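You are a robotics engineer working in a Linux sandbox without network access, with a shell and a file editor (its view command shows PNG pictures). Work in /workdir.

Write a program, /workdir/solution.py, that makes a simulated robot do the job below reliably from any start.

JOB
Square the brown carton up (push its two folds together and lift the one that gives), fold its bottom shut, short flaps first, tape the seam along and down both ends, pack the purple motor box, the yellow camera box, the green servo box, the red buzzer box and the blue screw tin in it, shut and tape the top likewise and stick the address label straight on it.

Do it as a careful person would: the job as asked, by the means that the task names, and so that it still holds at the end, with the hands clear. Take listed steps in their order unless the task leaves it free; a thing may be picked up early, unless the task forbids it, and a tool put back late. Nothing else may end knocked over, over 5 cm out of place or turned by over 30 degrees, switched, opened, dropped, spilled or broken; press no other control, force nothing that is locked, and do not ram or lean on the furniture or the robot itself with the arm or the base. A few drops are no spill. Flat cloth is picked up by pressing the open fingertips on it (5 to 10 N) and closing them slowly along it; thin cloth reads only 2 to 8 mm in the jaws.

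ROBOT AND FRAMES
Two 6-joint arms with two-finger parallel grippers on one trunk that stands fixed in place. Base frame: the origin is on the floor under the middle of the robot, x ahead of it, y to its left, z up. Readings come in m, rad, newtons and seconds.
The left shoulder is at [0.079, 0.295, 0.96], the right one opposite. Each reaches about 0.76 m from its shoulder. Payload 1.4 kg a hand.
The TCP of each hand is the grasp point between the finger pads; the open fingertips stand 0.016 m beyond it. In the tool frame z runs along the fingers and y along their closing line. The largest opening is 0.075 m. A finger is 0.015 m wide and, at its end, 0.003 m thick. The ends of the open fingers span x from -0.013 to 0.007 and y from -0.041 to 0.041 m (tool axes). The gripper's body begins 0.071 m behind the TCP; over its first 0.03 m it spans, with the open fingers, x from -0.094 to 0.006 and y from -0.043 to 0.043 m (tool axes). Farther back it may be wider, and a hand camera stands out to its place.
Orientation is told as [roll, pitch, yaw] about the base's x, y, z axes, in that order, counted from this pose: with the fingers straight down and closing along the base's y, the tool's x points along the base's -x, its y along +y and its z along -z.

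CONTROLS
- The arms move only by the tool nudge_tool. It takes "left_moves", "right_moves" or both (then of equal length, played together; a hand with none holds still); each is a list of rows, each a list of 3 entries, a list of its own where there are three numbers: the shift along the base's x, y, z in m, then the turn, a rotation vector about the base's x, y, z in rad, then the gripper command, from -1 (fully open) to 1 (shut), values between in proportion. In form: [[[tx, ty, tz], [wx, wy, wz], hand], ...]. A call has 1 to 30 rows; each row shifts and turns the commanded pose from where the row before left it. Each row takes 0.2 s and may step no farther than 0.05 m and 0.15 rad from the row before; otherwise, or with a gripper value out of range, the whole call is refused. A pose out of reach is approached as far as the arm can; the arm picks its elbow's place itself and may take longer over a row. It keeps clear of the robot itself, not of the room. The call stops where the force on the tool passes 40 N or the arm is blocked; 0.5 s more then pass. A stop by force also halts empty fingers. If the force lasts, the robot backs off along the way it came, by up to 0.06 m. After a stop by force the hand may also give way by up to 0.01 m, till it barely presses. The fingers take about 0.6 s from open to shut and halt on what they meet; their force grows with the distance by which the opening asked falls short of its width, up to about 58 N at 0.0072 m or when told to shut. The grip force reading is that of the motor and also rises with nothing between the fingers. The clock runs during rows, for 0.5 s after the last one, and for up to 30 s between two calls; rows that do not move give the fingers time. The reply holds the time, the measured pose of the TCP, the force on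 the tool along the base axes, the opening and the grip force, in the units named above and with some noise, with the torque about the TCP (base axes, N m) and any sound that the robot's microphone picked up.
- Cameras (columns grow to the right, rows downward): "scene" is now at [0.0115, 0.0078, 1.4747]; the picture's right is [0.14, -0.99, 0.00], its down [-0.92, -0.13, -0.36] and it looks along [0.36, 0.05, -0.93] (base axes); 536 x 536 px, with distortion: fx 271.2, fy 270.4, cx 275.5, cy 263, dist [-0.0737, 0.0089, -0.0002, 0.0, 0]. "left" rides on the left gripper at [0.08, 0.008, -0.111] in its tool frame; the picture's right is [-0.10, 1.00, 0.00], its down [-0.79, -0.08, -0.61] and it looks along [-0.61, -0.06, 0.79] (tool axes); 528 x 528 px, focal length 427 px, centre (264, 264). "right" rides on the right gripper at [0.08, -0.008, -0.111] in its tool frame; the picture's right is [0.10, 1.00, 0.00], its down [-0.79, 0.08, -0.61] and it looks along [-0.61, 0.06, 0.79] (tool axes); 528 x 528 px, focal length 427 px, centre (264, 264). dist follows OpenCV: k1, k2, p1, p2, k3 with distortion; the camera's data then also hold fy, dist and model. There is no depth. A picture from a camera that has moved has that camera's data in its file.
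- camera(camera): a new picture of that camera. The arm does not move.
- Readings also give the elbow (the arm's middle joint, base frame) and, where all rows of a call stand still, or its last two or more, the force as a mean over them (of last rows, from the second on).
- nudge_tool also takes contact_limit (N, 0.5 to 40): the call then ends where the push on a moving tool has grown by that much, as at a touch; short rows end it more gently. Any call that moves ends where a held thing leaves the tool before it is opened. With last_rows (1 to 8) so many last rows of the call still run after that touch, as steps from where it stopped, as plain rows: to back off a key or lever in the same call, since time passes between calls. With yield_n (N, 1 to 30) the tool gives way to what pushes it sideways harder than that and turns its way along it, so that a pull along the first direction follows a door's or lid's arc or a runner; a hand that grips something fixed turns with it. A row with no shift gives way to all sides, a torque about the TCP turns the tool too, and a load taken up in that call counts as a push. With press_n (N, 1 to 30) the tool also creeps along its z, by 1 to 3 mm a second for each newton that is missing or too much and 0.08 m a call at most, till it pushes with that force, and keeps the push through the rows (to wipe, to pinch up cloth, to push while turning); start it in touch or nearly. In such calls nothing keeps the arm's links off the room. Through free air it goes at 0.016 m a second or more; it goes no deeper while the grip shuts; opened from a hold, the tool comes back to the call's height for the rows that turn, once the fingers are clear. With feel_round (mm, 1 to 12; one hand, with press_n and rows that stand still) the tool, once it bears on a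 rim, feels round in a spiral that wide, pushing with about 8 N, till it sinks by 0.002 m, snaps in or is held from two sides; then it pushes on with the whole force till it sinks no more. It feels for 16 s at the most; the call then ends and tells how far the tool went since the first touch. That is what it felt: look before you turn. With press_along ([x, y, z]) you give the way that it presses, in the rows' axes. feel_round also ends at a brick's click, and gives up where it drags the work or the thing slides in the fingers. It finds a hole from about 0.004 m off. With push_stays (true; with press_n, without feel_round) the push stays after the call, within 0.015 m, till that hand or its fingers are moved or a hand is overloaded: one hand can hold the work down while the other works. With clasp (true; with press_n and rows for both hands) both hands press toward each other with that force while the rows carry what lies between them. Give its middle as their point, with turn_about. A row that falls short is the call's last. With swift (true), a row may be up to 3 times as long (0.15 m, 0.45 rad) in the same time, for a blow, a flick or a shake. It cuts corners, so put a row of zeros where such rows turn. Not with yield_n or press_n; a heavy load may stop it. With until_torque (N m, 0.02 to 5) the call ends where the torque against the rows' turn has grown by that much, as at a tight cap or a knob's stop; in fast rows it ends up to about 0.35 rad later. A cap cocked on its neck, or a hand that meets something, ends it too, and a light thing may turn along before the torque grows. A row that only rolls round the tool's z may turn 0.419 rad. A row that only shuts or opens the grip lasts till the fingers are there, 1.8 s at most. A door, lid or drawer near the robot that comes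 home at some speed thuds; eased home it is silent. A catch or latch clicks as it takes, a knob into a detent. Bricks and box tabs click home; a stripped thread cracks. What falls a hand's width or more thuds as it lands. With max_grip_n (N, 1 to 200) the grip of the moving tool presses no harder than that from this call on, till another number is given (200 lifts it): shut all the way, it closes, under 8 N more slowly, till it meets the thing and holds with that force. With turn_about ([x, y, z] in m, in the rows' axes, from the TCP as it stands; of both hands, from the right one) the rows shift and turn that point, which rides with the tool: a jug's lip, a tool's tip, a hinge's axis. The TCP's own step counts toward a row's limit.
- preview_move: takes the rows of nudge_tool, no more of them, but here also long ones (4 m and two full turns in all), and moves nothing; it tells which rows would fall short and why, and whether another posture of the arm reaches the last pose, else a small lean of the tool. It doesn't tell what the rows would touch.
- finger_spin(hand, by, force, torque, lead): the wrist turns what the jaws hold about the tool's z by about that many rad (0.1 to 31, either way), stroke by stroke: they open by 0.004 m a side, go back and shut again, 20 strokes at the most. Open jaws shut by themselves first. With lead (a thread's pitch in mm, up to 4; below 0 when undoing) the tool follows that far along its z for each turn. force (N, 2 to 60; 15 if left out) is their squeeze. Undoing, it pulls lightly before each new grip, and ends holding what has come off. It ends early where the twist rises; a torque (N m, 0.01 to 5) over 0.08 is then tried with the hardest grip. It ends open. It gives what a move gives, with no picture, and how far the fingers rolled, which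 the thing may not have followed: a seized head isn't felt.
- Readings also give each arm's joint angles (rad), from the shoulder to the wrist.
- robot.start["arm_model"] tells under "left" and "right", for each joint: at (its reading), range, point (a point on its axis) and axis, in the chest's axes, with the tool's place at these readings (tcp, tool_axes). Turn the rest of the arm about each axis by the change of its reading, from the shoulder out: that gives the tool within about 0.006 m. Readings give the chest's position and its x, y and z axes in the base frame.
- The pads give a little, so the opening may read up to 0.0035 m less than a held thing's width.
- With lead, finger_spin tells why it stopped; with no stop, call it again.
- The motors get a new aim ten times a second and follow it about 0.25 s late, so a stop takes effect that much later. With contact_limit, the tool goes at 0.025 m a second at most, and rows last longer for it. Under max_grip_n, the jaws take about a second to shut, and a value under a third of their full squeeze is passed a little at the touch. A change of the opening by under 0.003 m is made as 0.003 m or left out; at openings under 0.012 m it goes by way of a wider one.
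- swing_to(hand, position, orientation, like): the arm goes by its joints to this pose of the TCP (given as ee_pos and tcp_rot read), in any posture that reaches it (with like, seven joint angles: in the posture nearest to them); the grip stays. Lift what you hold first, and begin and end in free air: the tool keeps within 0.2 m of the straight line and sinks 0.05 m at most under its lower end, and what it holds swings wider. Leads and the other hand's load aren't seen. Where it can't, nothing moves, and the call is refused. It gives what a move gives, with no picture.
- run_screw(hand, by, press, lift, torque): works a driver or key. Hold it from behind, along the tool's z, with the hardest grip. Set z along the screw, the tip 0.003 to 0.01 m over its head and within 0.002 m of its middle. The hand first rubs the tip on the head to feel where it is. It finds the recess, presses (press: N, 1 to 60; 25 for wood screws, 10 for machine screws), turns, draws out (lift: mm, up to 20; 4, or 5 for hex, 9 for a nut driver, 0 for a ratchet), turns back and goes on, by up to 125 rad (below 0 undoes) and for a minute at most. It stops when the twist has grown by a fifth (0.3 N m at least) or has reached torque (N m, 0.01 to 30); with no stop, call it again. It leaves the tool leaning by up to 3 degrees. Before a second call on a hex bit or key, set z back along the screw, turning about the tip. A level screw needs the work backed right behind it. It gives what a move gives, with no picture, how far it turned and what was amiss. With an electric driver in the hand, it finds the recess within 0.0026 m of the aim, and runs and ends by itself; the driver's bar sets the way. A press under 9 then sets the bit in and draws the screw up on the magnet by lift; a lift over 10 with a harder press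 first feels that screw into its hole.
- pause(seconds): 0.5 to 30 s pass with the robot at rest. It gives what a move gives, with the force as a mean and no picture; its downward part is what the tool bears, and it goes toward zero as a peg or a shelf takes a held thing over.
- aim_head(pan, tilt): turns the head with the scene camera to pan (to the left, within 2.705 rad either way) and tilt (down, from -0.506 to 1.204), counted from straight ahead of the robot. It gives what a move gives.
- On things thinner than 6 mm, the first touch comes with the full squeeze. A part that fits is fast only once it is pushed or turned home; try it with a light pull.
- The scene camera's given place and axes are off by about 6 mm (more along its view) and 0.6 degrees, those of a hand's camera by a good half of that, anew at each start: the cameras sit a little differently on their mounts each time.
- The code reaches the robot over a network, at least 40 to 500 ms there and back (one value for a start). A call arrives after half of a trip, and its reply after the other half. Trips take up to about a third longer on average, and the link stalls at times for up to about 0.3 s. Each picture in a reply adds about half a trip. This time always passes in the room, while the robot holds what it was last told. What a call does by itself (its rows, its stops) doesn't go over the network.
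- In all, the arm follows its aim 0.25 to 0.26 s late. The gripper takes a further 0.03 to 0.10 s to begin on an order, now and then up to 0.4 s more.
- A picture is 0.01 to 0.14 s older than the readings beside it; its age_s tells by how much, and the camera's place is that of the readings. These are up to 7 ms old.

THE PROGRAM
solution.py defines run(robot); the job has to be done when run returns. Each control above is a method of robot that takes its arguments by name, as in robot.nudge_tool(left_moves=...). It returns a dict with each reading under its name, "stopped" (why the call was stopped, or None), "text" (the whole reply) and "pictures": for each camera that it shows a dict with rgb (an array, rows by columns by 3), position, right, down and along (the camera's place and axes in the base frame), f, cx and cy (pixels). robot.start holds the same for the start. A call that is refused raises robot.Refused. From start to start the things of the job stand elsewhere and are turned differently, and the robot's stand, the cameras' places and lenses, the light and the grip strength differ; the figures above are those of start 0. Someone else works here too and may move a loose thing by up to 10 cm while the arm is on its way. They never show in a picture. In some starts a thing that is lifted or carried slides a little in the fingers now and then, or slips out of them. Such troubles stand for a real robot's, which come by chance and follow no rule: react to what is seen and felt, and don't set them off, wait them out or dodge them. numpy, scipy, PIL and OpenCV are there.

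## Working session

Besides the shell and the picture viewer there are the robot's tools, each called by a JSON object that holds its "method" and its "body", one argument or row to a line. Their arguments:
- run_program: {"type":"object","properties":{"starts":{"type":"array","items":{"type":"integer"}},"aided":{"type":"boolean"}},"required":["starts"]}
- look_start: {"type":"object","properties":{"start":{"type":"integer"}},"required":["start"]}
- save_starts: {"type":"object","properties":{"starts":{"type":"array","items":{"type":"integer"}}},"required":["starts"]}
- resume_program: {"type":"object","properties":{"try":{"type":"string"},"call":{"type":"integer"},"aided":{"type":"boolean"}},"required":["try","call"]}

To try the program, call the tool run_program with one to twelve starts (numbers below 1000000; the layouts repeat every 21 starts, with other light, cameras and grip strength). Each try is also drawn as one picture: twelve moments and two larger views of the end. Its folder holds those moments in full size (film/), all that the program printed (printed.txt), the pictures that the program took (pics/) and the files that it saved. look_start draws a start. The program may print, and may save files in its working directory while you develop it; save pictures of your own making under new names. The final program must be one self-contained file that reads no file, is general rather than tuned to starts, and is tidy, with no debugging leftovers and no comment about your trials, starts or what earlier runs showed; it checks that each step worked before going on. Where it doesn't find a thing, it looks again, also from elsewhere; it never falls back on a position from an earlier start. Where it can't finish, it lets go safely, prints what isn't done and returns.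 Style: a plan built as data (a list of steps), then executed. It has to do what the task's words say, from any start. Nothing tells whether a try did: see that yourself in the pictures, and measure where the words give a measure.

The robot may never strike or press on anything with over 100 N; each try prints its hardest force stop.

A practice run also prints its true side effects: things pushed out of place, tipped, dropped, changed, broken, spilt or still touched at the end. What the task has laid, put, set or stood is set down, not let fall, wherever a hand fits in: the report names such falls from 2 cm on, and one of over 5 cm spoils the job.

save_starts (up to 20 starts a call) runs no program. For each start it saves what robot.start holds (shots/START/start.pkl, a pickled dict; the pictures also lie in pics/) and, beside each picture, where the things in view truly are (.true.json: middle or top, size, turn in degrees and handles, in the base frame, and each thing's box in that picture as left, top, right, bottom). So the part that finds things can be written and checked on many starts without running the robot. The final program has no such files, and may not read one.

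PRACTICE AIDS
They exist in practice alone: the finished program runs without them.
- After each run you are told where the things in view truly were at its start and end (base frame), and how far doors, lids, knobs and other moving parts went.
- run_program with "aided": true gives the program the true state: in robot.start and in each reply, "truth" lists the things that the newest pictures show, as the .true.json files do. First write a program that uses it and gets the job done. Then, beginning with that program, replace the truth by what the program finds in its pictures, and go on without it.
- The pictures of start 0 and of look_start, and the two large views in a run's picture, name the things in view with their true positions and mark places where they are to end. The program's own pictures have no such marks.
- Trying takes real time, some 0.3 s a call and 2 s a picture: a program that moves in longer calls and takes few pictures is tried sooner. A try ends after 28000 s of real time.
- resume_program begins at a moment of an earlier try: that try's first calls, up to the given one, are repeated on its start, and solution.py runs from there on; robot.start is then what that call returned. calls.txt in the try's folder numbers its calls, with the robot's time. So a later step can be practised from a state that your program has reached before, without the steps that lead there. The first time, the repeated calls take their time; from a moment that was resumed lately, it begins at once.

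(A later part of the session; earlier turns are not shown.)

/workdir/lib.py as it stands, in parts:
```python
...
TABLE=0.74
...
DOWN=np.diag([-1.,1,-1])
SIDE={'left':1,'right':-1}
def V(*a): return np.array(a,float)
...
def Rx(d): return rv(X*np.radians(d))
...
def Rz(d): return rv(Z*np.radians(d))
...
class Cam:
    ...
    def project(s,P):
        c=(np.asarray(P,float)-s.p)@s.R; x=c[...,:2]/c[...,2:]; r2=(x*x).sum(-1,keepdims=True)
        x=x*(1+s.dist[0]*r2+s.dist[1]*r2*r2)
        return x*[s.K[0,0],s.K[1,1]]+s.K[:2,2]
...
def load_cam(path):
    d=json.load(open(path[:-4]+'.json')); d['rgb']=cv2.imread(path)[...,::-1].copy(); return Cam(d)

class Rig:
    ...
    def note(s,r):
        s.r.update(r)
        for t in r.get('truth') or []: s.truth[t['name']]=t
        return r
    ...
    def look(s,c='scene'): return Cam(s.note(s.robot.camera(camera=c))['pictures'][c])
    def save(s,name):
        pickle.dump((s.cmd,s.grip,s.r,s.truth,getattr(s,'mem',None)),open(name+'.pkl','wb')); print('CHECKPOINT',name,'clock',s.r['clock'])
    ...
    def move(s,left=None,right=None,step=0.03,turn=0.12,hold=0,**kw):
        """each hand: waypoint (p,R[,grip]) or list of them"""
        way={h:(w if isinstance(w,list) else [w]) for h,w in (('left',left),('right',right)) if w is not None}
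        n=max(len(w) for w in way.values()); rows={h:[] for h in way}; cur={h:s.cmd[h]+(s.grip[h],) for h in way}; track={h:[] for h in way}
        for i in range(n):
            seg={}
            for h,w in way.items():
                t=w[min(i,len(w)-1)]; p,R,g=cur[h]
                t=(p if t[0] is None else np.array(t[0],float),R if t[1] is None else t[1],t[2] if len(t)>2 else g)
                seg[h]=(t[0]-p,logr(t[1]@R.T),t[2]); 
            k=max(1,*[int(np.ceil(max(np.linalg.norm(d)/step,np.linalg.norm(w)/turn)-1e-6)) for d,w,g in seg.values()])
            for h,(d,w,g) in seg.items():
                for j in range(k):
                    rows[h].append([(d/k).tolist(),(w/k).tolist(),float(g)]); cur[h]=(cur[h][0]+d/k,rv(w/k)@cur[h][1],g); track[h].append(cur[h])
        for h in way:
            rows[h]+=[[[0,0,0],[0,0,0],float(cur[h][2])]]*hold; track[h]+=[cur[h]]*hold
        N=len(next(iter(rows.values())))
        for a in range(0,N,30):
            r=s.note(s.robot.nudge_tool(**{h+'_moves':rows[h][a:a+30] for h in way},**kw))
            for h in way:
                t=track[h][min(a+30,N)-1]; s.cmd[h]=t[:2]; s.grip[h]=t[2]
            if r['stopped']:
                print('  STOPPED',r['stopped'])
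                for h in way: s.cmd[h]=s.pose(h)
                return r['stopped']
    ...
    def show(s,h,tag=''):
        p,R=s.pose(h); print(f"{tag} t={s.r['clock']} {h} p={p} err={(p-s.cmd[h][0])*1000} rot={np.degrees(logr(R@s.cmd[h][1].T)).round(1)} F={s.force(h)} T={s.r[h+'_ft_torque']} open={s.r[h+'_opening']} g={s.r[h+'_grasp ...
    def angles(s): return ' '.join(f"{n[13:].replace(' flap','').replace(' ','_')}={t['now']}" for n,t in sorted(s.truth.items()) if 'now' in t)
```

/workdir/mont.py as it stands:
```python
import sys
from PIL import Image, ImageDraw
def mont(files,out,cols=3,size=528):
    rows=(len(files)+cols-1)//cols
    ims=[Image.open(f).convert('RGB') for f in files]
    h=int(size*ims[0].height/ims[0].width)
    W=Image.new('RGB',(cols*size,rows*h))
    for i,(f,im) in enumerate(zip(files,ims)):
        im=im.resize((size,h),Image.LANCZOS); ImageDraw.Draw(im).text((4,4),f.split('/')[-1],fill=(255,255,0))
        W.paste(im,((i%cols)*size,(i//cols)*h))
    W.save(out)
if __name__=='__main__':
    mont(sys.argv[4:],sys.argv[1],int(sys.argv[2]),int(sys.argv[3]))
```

View /workdir/v/a.png

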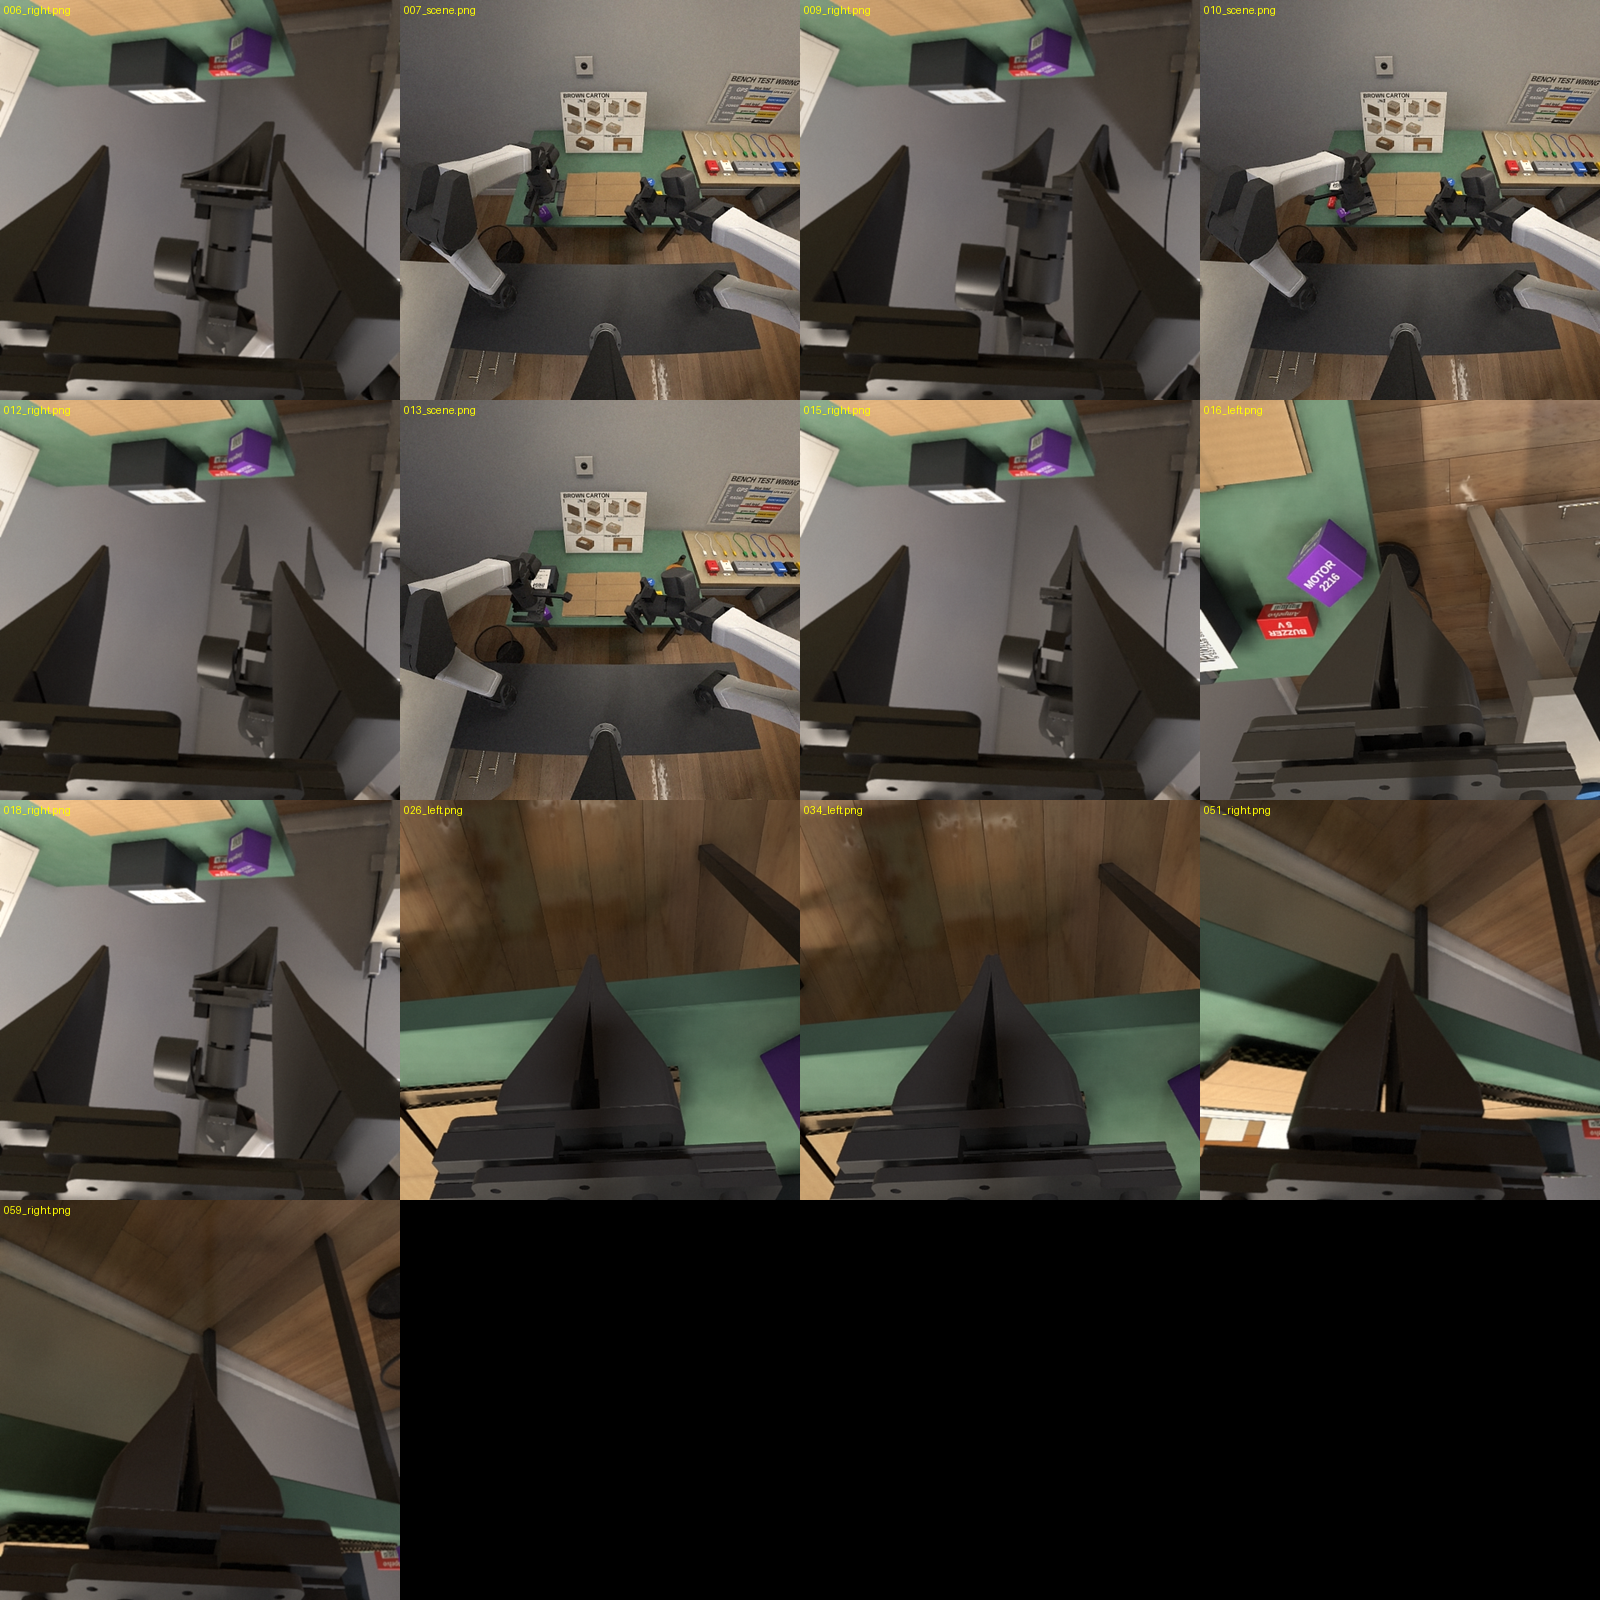

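```bash
cd /workdir; python3 - <<'E'
from lib import *
from PIL import Image
P='runs/005_start20/pics/'
out=[]
for n,R,p in (('018',DOWN,V(0.33,0.2,0.9)),('009',Rz(-70)@DOWN,V(0.33,0.2,0.9)),('012',Rz(90)@DOWN,V(0.33,0.2,0.9))):
    c=load_cam(P+n+'_right.png')
    a,b=(R[:,0],R[:,2]) if n=='018' else (R[:,1],R[:,2])
    u=np.arange(-0.16,0.12,0.0005); v=np.arange(-0.26,0.04,0.0005)
    G=p+u[None,:,None]*a+v[:,None,None]*b
    m=c.project(G).astype(np.float32)
    im=cv2.remap(c.rgb,m[...,0],m[...,1],cv2.INTER_CUBIC); im=(255*(im/255)**0.55).astype(np.uint8)
    for k in range(0,600,40): im[k,:]=im[k,:]*0.6+[0,100,0]
    for k in range(0,560,40): im[:,k]=im[:,k]*0.6+[0,100,0]
    im[520,:]=[255,0,0]; im[:,320]=[255,0,0]
    out.append(im)
Image.fromarray(np.hstack(out)).save('v/a.png')
def top(c,z=TABLE,res=0.003):
    xs=np.arange(1.0,0.2,-res); ys=np.arange(0.65,-0.6,-res)
    G=np.stack(np.broadcast_arrays(xs[:,None],ys[None,:],z),-1); m=c.project(G).astype(np.float32)
    im=cv2.remap(c.rgb,m[...,0],m[...,1],cv2.INTER_CUBIC)
    for x in np.arange(0.3,1.0,0.1): k=int(round((1-x)/res)); im[k]=im[k]*0.6+100
    for y in np.arange(-0.5,0.65,0.1): k=int(round((0.65-y)/res)); im[:,k]=im[:,k]*0.6+(100 if abs(y)>0.01 else [100,0,0])
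    return im
ims=[top(load_cam(f'shots/{s}/pics/000_scene.png')) for s in range(21)]
for s,im in enumerate(ims): cv2.putText(im,str(s),(5,20),0,0.7,(255,255,0),2)
ims+=[ims[0]*0]*3
Image.fromarray(np.vstack([np.hstack(ims[i*4:i*4+4]) for i in range(6)])).save('v/b.png')
E
```

```text
(no output)
```

View /workdir/v/a.png

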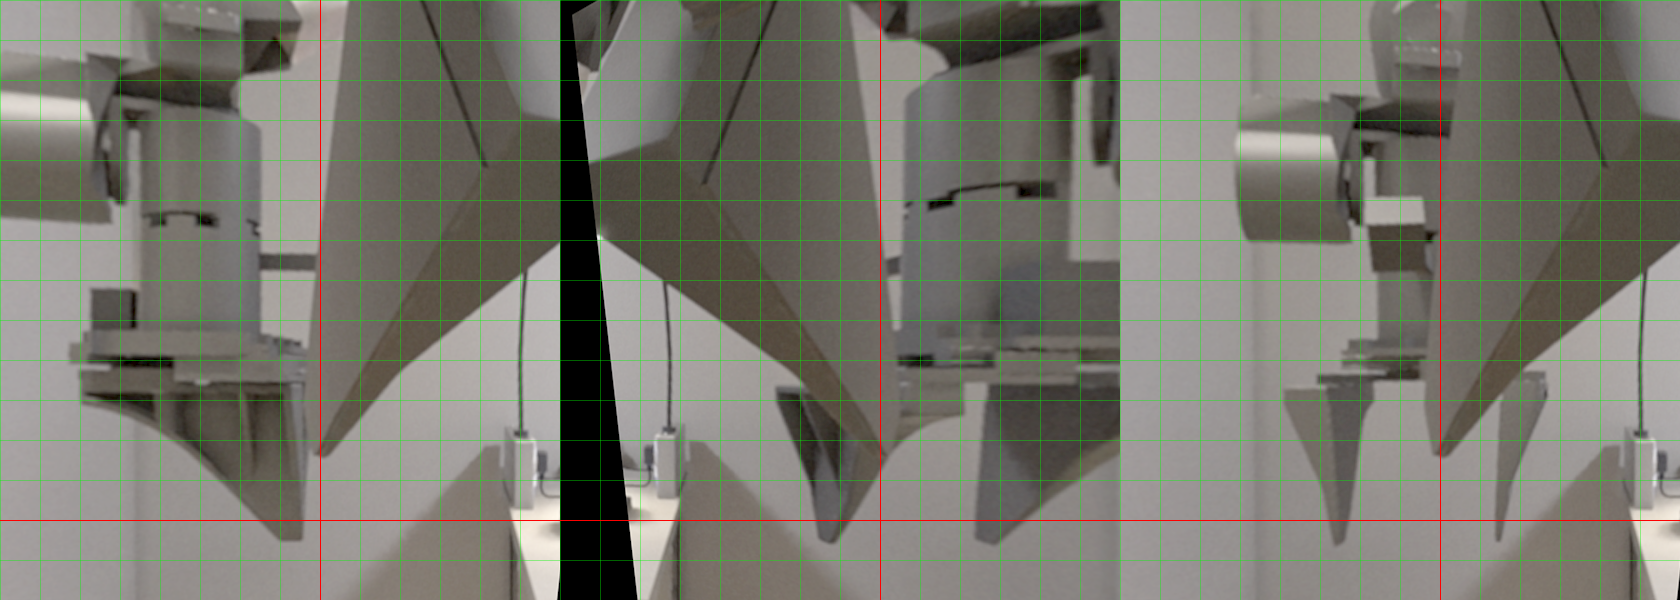

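View /workdir/v/b.png

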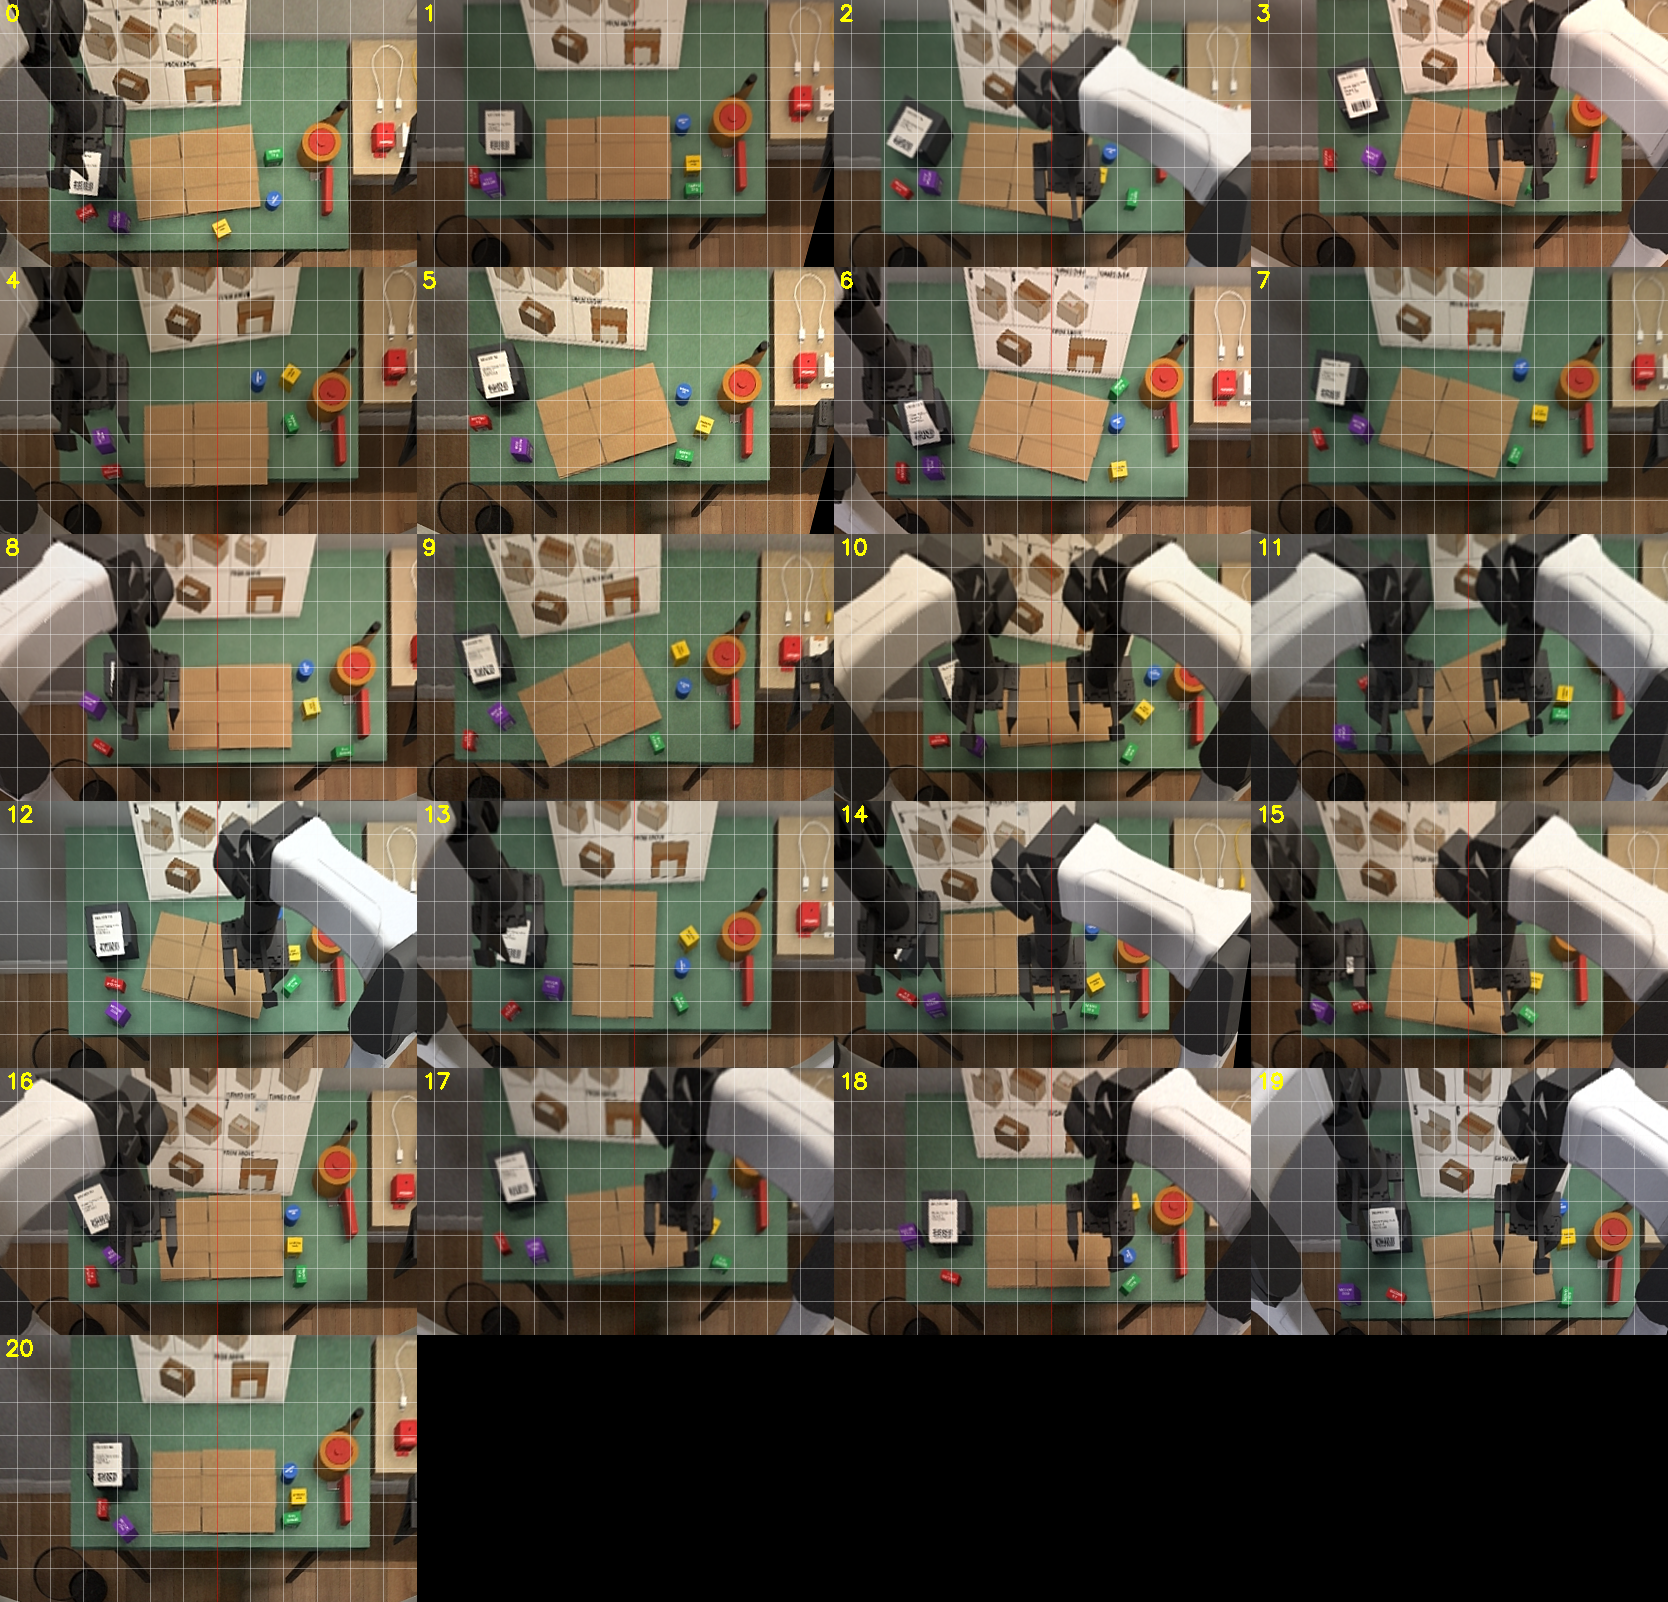

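```bash
cd /workdir
cat > solution.py <<'E'
import sys; sys.path.insert(0,'/workdir')
from lib import *
def tip(p,R): return (np.array(p)-0.016*R[:,2]+0.003*R[:,0],R)
def run(robot):
    g=Rig(robot)
    g.note(robot.aim_head(pan=0,tilt=1.0))
    c=V(0.465,0.035,0.74); x=0.455
    RL=Rx(-20)@DOWN; RR=Rx(30)@DOWN
    L=V(x,0.145+0.012,0.74); R=V(x,-0.225-0.012,0.74)
    g.move(left=tip(L+Z*0.15,RL)+(0.95,),right=tip(R+Z*0.15,RR)+(0.95,))
    g.move(left=tip(L+Z*0.025,RL),right=tip(R+Z*0.025,RR),hold=2); g.look('left'); g.look('right'); g.look()
    for h in SIDE:
        g.move(**{h:(g.cmd[h][0]-Z*0.05,None)},contact_limit=3); g.show(h,'touch')
        g.move(**{h:(g.cmd[h][0]+Z*0.003,None)},hold=2); g.show(h,'up')
    g.look('left'); g.look('right')
    g.move(left=(g.cmd['left'][0]-Y*0.014,None),right=(g.cmd['right'][0]+Y*0.014,None),step=0.005,hold=2); g.show('left'); g.show('right')
    g.look('left'); g.look('right'); g.look(); print(g.angles(),g.truth['brown carton'])
    g.move(right=(g.cmd['right'][0]+Y*0.008,None),step=0.004,hold=2); g.show('left'); g.show('right')
    g.look('left'); g.look('right'); g.look(); print(g.angles(),g.truth['brown carton'])
    g.save('a')
    p0=g.cmd['right'][0]
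    for th in (5,10,20,30,45,60,75,90,105,120):
        t=np.radians(th)
        g.move(right=(p0+V(0,0.15*(1-np.cos(t)),0.15*np.sin(t)),None),step=0.01,hold=1); g.show('right',str(th))
        if th in (10,30,60,90,120): g.look('right')
        g.look(); print(g.angles(),g.truth['brown carton'])
    g.move(right=(g.cmd['right'][0]+V(0,-0.12,0.05),None),step=0.01,hold=2); g.look(); print(g.angles(),g.truth['brown carton'])
    g.note(robot.pause(seconds=10)); g.look(); print(g.angles(),g.truth['brown carton'])
E
```

```text
(no output)
```

{"method": "run_program", "body": {
  "starts": [8],
  "aided": true
}}

```text
start 8: the program ran to its end; ended at 49 s after 49 calls; force stops 0; side effects: none; picture: runs/006_start8/film.png
truly, at the start (base frame, m): brown carton middle [0.465, 0.035, 0.742], turned -90.0 degrees; purple motor box middle [0.463, 0.357, 0.764], turned -120.0 degrees; brown carton inside top [0.425, 0.035, 0.818], turned -90.0 degrees; yellow camera box middle [0.45, -0.274, 0.758], turned -167.0 degrees; green servo box middle [0.322, -0.367, 0.757], turned 95.0 degrees; red buzzer box middle [0.347, 0.336, 0.753], turned 57.0 degrees; blue screw tin middle [0.562, -0.26, 0.756], turned 14.0 degrees; address label middle [0.495, 0.245, 0.815], turned -90.0 degrees; brown carton left bottom flap middle [0.385, 0.07, 0.748], turned to 0.0 degrees (shut 90.0, open 0.0); brown carton front bottom flap middle [0.381, 0.035, 0.742], turned to 0.0 degrees (shut 90.0, open 0.0); brown carton left wall middle [0.465, 0.07, 0.748], turned to 2.0 degrees (shut 90.0, open 0.0); label feeder middle [0.521, 0.245, 0.777], turned -90.0 degrees; brown carton left top flap middle [0.545, 0.07, 0.748], turned to 0.0 degrees (shut 90.0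, open 0.0); brown carton back bottom flap middle [0.381, -0.115, 0.751], turned to 0.0 degrees (shut 90.0, open 0.0); red tape gun middle [0.514, -0.401, 0.769], turned 2.0 degrees; brown carton front top flap middle [0.549, 0.035, 0.742], turned to 0.0 degrees (shut 90.0, open 0.0)
truly, at the end (base frame, m): brown carton middle [0.465, 0.035, 0.742], turned -90.0 degrees; purple motor box middle [0.463, 0.357, 0.764], turned -120.0 degrees; brown carton inside top [0.425, 0.035, 0.818], turned -90.0 degrees; yellow camera box middle [0.45, -0.274, 0.758], turned -168.0 degrees; green servo box middle [0.322, -0.367, 0.757], turned 95.0 degrees; red buzzer box middle [0.347, 0.336, 0.753], turned 57.0 degrees; blue screw tin middle [0.562, -0.26, 0.756], turned 14.0 degrees; address label middle [0.495, 0.245, 0.815], turned -90.0 degrees; brown carton left wall middle [0.465, 0.07, 0.748], turned to 2.0 degrees (shut 90.0, open 0.0); brown carton left bottom flap middle [0.385, 0.07, 0.748], turned to 0.0 degrees (shut 90.0, open 0.0); label feeder middle [0.521, 0.245, 0.777], turned -90.0 degrees; brown carton left top flap middle [0.545, 0.07, 0.748], turned to 0.0 degrees (shut 90.0, open 0.0); brown carton front bottom flap middle [0.381, 0.035, 0.742], turned to 0.0 degrees (shut 90.0, open 0.0); brown carton front top flap middle [0.549, 0.035, 0.742], turned to 0.0 degrees (shut 90.0, open 0.0); brown carton back wall middle [0.465, -0.115, 0.751], turned to 178.0 degrees (shut 90.0, open 0.0); brown carton back bottom flap middle [0.381, -0.115, 0.751], turned to 0.0 degrees (shut 90.0, open 0.0)
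truly, parts that move: brown carton left bottom flap turns from 90 (shut) to 0 (open) degrees: 0 at the start, 0 to 0 on the way, 0 at the end; brown carton front bottom flap turns from 90 (shut) to 0 (open) degrees: 0 at the start, 0 to 0 on the way, 0 at the end; brown carton left wall turns from 90 (shut) to 0 (open) degrees: 2 at the start, 2 to 2 on the way, 2 at the end; brown carton left top flap turns from 90 (shut) to 0 (open) degrees: 0 at the start, 0 to 0 on the way, 0 at the end; brown carton back bottom flap turns from 90 (shut) to 0 (open) degrees: 0 at the start, 0 to 0 on the way, 0 at the end; brown carton front top flap turns from 90 (shut) to 0 (open) degrees: 0 at the start, 0 to 0 on the way, 0 at the end; brown carton right wall turns from 90 (shut) to 0 (open) degrees: 2 at the start, 2 to 2 on the way, 2 at the end; brown carton right bottom flap turns from 90 (shut) to 0 (open) degrees: -0 at the start, -0 to -0 on the way, -0 at the end
n', 'centre': [0.465, 0.035, 0.742], 'size': [0.22, 0.091, 0.004], 'yaw': -90.0, 'tilt': 0, 'foot_top_z': [0.74, 0.743]}
75 t=28.1 right p=[ 0.4494 -0.1103  0.9302] err=[ 1.6    -0.6771  2.2111] rot=[-0.2 -0.8  0.5] F=[-2.5 -0.6  0.9] T=[0.06, -0.05, 0.06] open=0.0021 g=0.1
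back_bottom=0.0 back_wall=178.0 front_bottom=0.0 front_top=0.0 left_bottom=0.0 left_top=0.0 left_wall=2.0 right_bottom=-0.0 right_top=-0.0 right_wall=2.0 {'name': 'brown carton', 'centre': [0.465, 0.035, 0.742], 'size': [0.22, 0.091, 0.004], 'yaw': -90.0, 'tilt': 0, 'foot_top_z': [0.74, 0.743]}
90 t=30.1 right p=[ 0.4492 -0.0718  0.9369] err=[ 1.4 -1.   3.8] rot=[-0.1 -0.8  0.5] F=[-8.  -2.4 -2.3] T=[0.06, -0.05, 0.06] open=0.0021 g=0.1
back_bottom=0.0 back_wall=178.0 front_bottom=0.0 front_top=0.0 left_bottom=0.0 left_top=0.0 left_wall=2.0 right_bottom=-0.0 right_top=-0.0 right_wall=2.0 {'name': 'brown carton', 'centre': [0.465, 0.035, 0.742], 'size': [0.22, 0.091, 0.004], 'yaw': -90.0, 'tilt': 0, 'foot_top_z': [0.74, 0.743]}
105 t=32.1 right p=[ 0.4469 -0.0336  0.9301] err=[-0.9    -1.6229  2.1111] rot=[-0.4  0.1  0.5] F=[-7.1 -3.3 -1.2] T=[0.04, 0.04, 0.06] open=0.0021 g=0.0
back_bottom=0.0 back_wall=178.0 front_bottom=0.0 front_top=0.0 left_bottom=0.0 left_top=0.0 left_wall=2.0 right_bottom=-0.0 right_top=-0.0 right_wall=2.0 {'name': 'brown carton', 'centre': [0.465, 0.035, 0.742], 'size': [0.22, 0.091, 0.004], 'yaw': -90.0, 'tilt': 0, 'foot_top_z': [0.74, 0.743]}
120 t=33.9 right p=[0.4458 0.0023 0.9168] err=[-2.     -1.9     3.7962] rot=[-0.5  0.1  0.5] F=[-7.  -3.3 -1.3] T=[0.01, 0.06, 0.1] open=0.0021 g=0.1
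back_bottom=0.0 back_wall=178.0 front_bottom=0.0 front_top=0.0 left_bottom=0.0 left_top=0.0 left_wall=2.0 right_bottom=-0.0 right_top=-0.0 right_wall=2.0 {'name': 'brown carton', 'centre': [0.465, 0.035, 0.742], 'size': [0.22, 0.091, 0.004], 'yaw': -90.0, 'tilt': 0, 'foot_top_z': [0.74, 0.743]}
back_bottom=0.0 back_wall=178.0 front_bottom=0.0 front_top=0.0 left_bottom=0.0 left_top=0.0 left_wall=2.0 right_bottom=-0.0 right_top=-0.0 right_wall=2.0 {'name': 'brown carton', 'centre': [0.465, 0.035, 0.742], 'size': [0.22, 0.091, 0.004], 'yaw': -90.0, 'tilt': 0, 'foot_top_z': [0.74, 0.743]}
back_bottom=0.0 back_wall=178.0 front_bottom=0.0 front_top=0.0 left_bottom=0.0 left_top=0.0 left_wall=2.0 right_bottom=-0.0 right_top=-0.0 right_wall=2.0 {'name': 'brown carton', 'centre': [0.465, 0.035, 0.742], 'size': [0.22, 0.091, 0.004], 'yaw': -90.0, 'tilt': 0, 'foot_top_z': [0.74, 0.743]}
```

```bash
cd /workdir; R=runs/006_start8; grep -v "^back_\|^front_" $R/printed.txt | head -14 | cut -c1-200; python3 mont.py v/a.png 3 420 $(ls $R/pics/*.png | tail -n +4 | head -8)
```

```text
  STOPPED stopped in row 1 (left hand): the force on the tool changed by as much as was asked; the commanded pose now lies on the row's line, as far along as the tool got
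touch t=7.5 left p=[0.4497 0.1552 0.795 ] err=[0. 0. 0.] rot=[0. 0. 0.] F=[-4.2 -0.4  1.7] T=[0.03, -0.15, 0.01] open=0.0015 g=0.0
up t=8.7 left p=[0.4497 0.1558 0.7958] err=[ 0.   0.6 -2.2] rot=[ 0.1  0.  -0. ] F=[-1.7  0.3 -0.4] T=[-0.03, -0.03, 0.03] open=0.0015 g=0.1
  STOPPED stopped in row 1 (right hand): the force on the tool changed by as much as was asked; the commanded pose now lies on the row's line, as far along as the tool got
touch t=10.0 right p=[ 0.4478 -0.2428  0.7801] err=[0. 0. 0.] rot=[0. 0. 0.] F=[ 2.3 -0.4 -1.5] T=[0.01, -0.06, -0.01] open=0.0018 g=0.0
up t=11.2 right p=[ 0.4494 -0.2436  0.782 ] err=[ 1.6 -0.8 -1.1] rot=[-0.2 -0.2 -0.1] F=[ 0.7 -0.1 -2.6] T=[0.03, -0.04, -0.02] open=0.0021 g=0.1
 t=13.3 left p=[0.4506 0.1413 0.7979] err=[ 0.9  0.1 -0.1] rot=[-0.1 -0.3 -0.5] F=[-5.7  1.7  1.8] T=[-0.02, -0.02, -0.04] open=0.0015 g=0.0
 t=13.3 right p=[ 0.4477 -0.2303  0.7825] err=[-0.1 -1.5 -0.6] rot=[-0.3  0.2  0.4] F=[ 4.2 -1.6 -2.6] T=[0.06, 0.03, 0.02] open=0.0021 g=0.1
 t=15.4 left p=[0.4507 0.1412 0.7979] err=[ 1.   0.  -0.1] rot=[-0.1 -0.3 -0.5] F=[-5.2  1.2  0.5] T=[-0.06, 0.01, -0.02] open=0.0015 g=0.0
 t=15.4 right p=[ 0.447  -0.2227  0.7831] err=[-0.8 -1.9  0. ] rot=[-0.3  0.2  0.3] F=[ 6.  -0.8 -1.7] T=[0.01, 0.04, 0.05] open=0.0021 g=0.1
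CHECKPOINT a clock 15.4
5 t=17.2 right p=[ 0.4485 -0.2221  0.7947] err=[ 0.7    -1.8708 -1.4734] rot=[-0.3 -0.5  0.3] F=[ 0.  -0.9 -3.2] T=[0.05, -0.08, 0.04] open=0.0021 g=0.0
10 t=18.7 right p=[ 0.4484 -0.2205  0.8075] err=[ 0.6    -1.9788 -1.6472] rot=[-0.3 -0.5  0.3] F=[ 0.  -0.2 -2.1] T=[0.02, -0.04, 0.07] open=0.0021 g=0.1
20 t=20.5 right p=[ 0.45   -0.2138  0.8332] err=[ 2.2    -2.0461 -1.203 ] rot=[-0.4 -0.5  0.3] F=[-0.4 -0.7 -2.7] T=[0.02, -0.07, 0.06] open=0.0021 g=0.0
```

View /workdir/v/a.png

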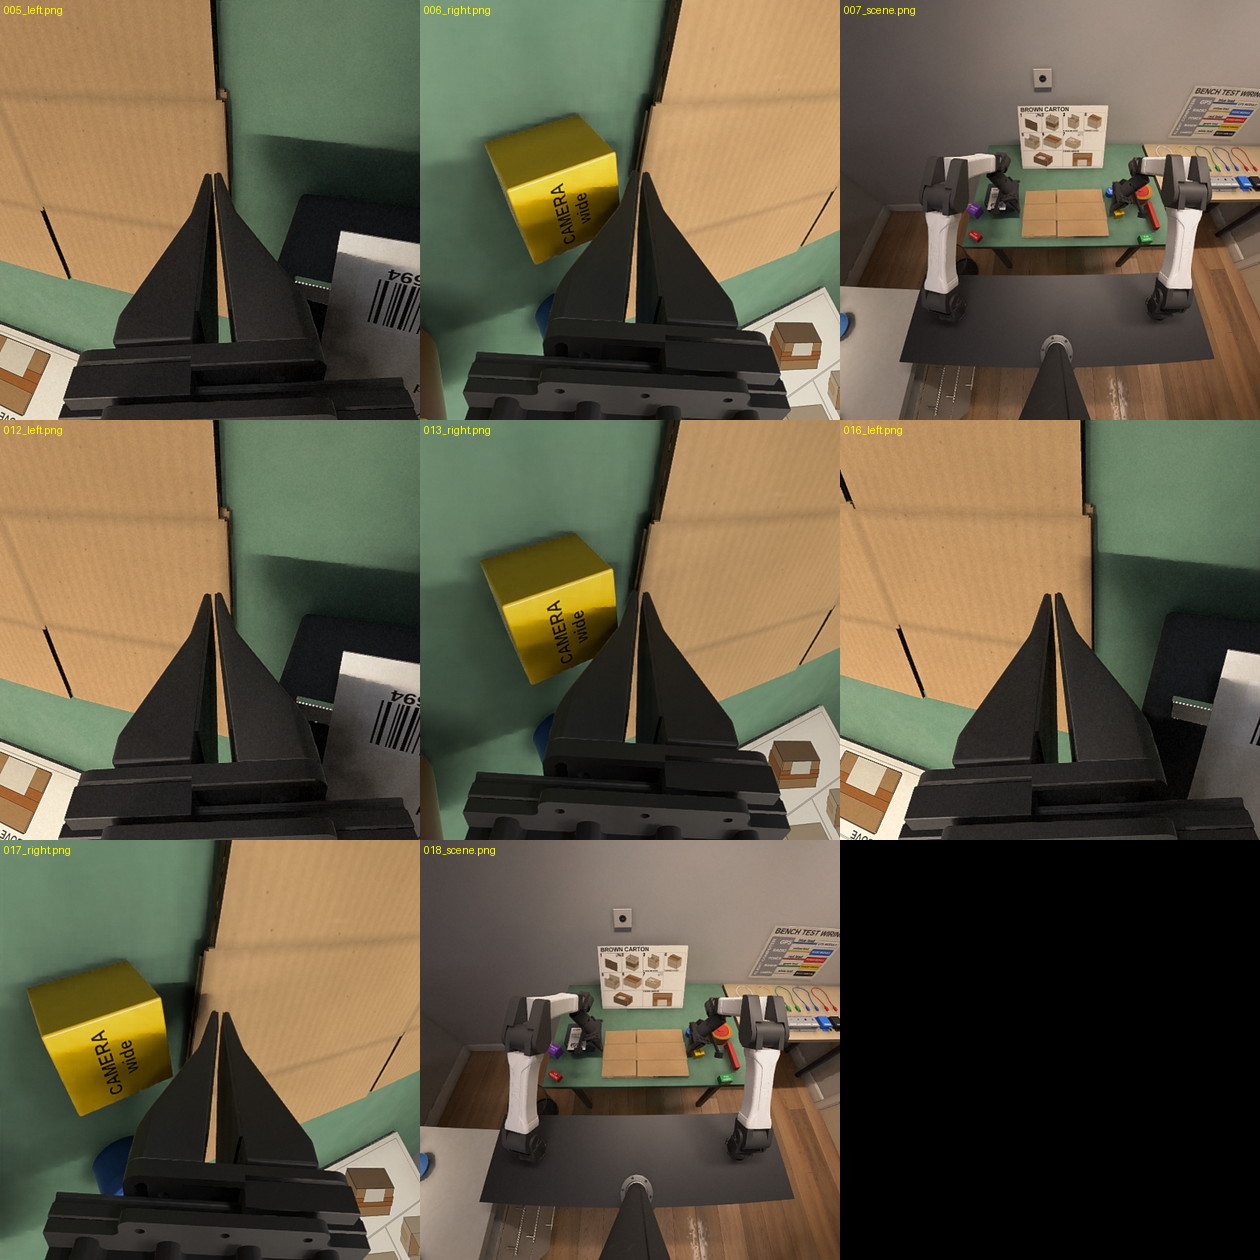

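```bash
cd /workdir; python3 - <<'E'
s=open('lib.py').read()
s=s[:s.index("    def angles(s)")]+'''    def angles(s):
        b=s.truth.get('brown carton',{})
        return ' '.join(f"{''.join(w[0] for w in n[13:].split()[:2]).upper()}={t['now']:.0f}" for n,t in sorted(s.truth.items()) if 'now' in t)+f" | {b.get('centre')} yaw {b.get('yaw')} tilt {b.get('tilt')}"
def tip(p,R): return (np.array(p)-0.016*R[:,2]+0.003*R[:,0],R)
'''
s=s.replace("print('  STOPPED',r['stopped'])","print('  STOPPED',r['stopped'][:95])").replace("err={(p-s.cmd[h][0])*1000}","err={((p-s.cmd[h][0])*1000).round(1)}")
open('lib.py','w').write(s)
E
cat > solution.py <<'E'
import sys; sys.path.insert(0,'/workdir')
from lib import *
def run(robot):
    g=Rig(robot)
    g.note(robot.aim_head(pan=0,tilt=1.0))
    x=0.455
    RL=Rx(0)@DOWN; RR=Rx(5)@DOWN
    L=V(x,0.145+0.012,0.74); R=V(x+0.015,-0.225-0.012,0.74)
    g.move(left=tip(L+Z*0.15,RL)+(0.95,),right=tip(R+Z*0.15,RR)+(0.95,))
    g.move(left=tip(L+Z*0.025,RL),right=tip(R+Z*0.025,RR),hold=2)
    for h in SIDE:
        g.move(**{h:(g.cmd[h][0]-Z*0.05,None)},contact_limit=3); g.show(h,'touch')
        g.move(**{h:(g.cmd[h][0]+Z*0.003,None)},hold=2); g.show(h,'up')
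    g.look('left'); g.look('right')
    g.move(left=(g.cmd['left'][0]-Y*0.010,None),right=(g.cmd['right'][0]+Y*0.012,None),step=0.005,hold=2); g.show('left'); g.show('right')
    g.look('left'); g.look('right'); g.look(); print(g.angles())
    g.move(right=(g.cmd['right'][0]+Y*0.008,None),step=0.004,hold=2); g.show('left'); g.show('right')
    g.look('left'); g.look('right'); g.look(); print(g.angles())
    g.save('a')
    p0=g.cmd['right'][0]
    for th in (5,10,20,30,45,60,75,90):
        t=np.radians(th)
        g.move(right=(p0+V(0,0.15*(1-np.cos(t)),0.15*np.sin(t)),None),step=0.01,hold=1); g.show('right',str(th))
        if th in (10,30,60,90,120): g.look('right')
        g.look(); print(g.angles())
    g.move(right=(g.cmd['right'][0]+V(0,-0.12,0.05),None),step=0.01,hold=2); g.look(); print(g.angles())
    g.note(robot.pause(seconds=10)); g.look(); print(g.angles())
E
```

```text
(no output)
```

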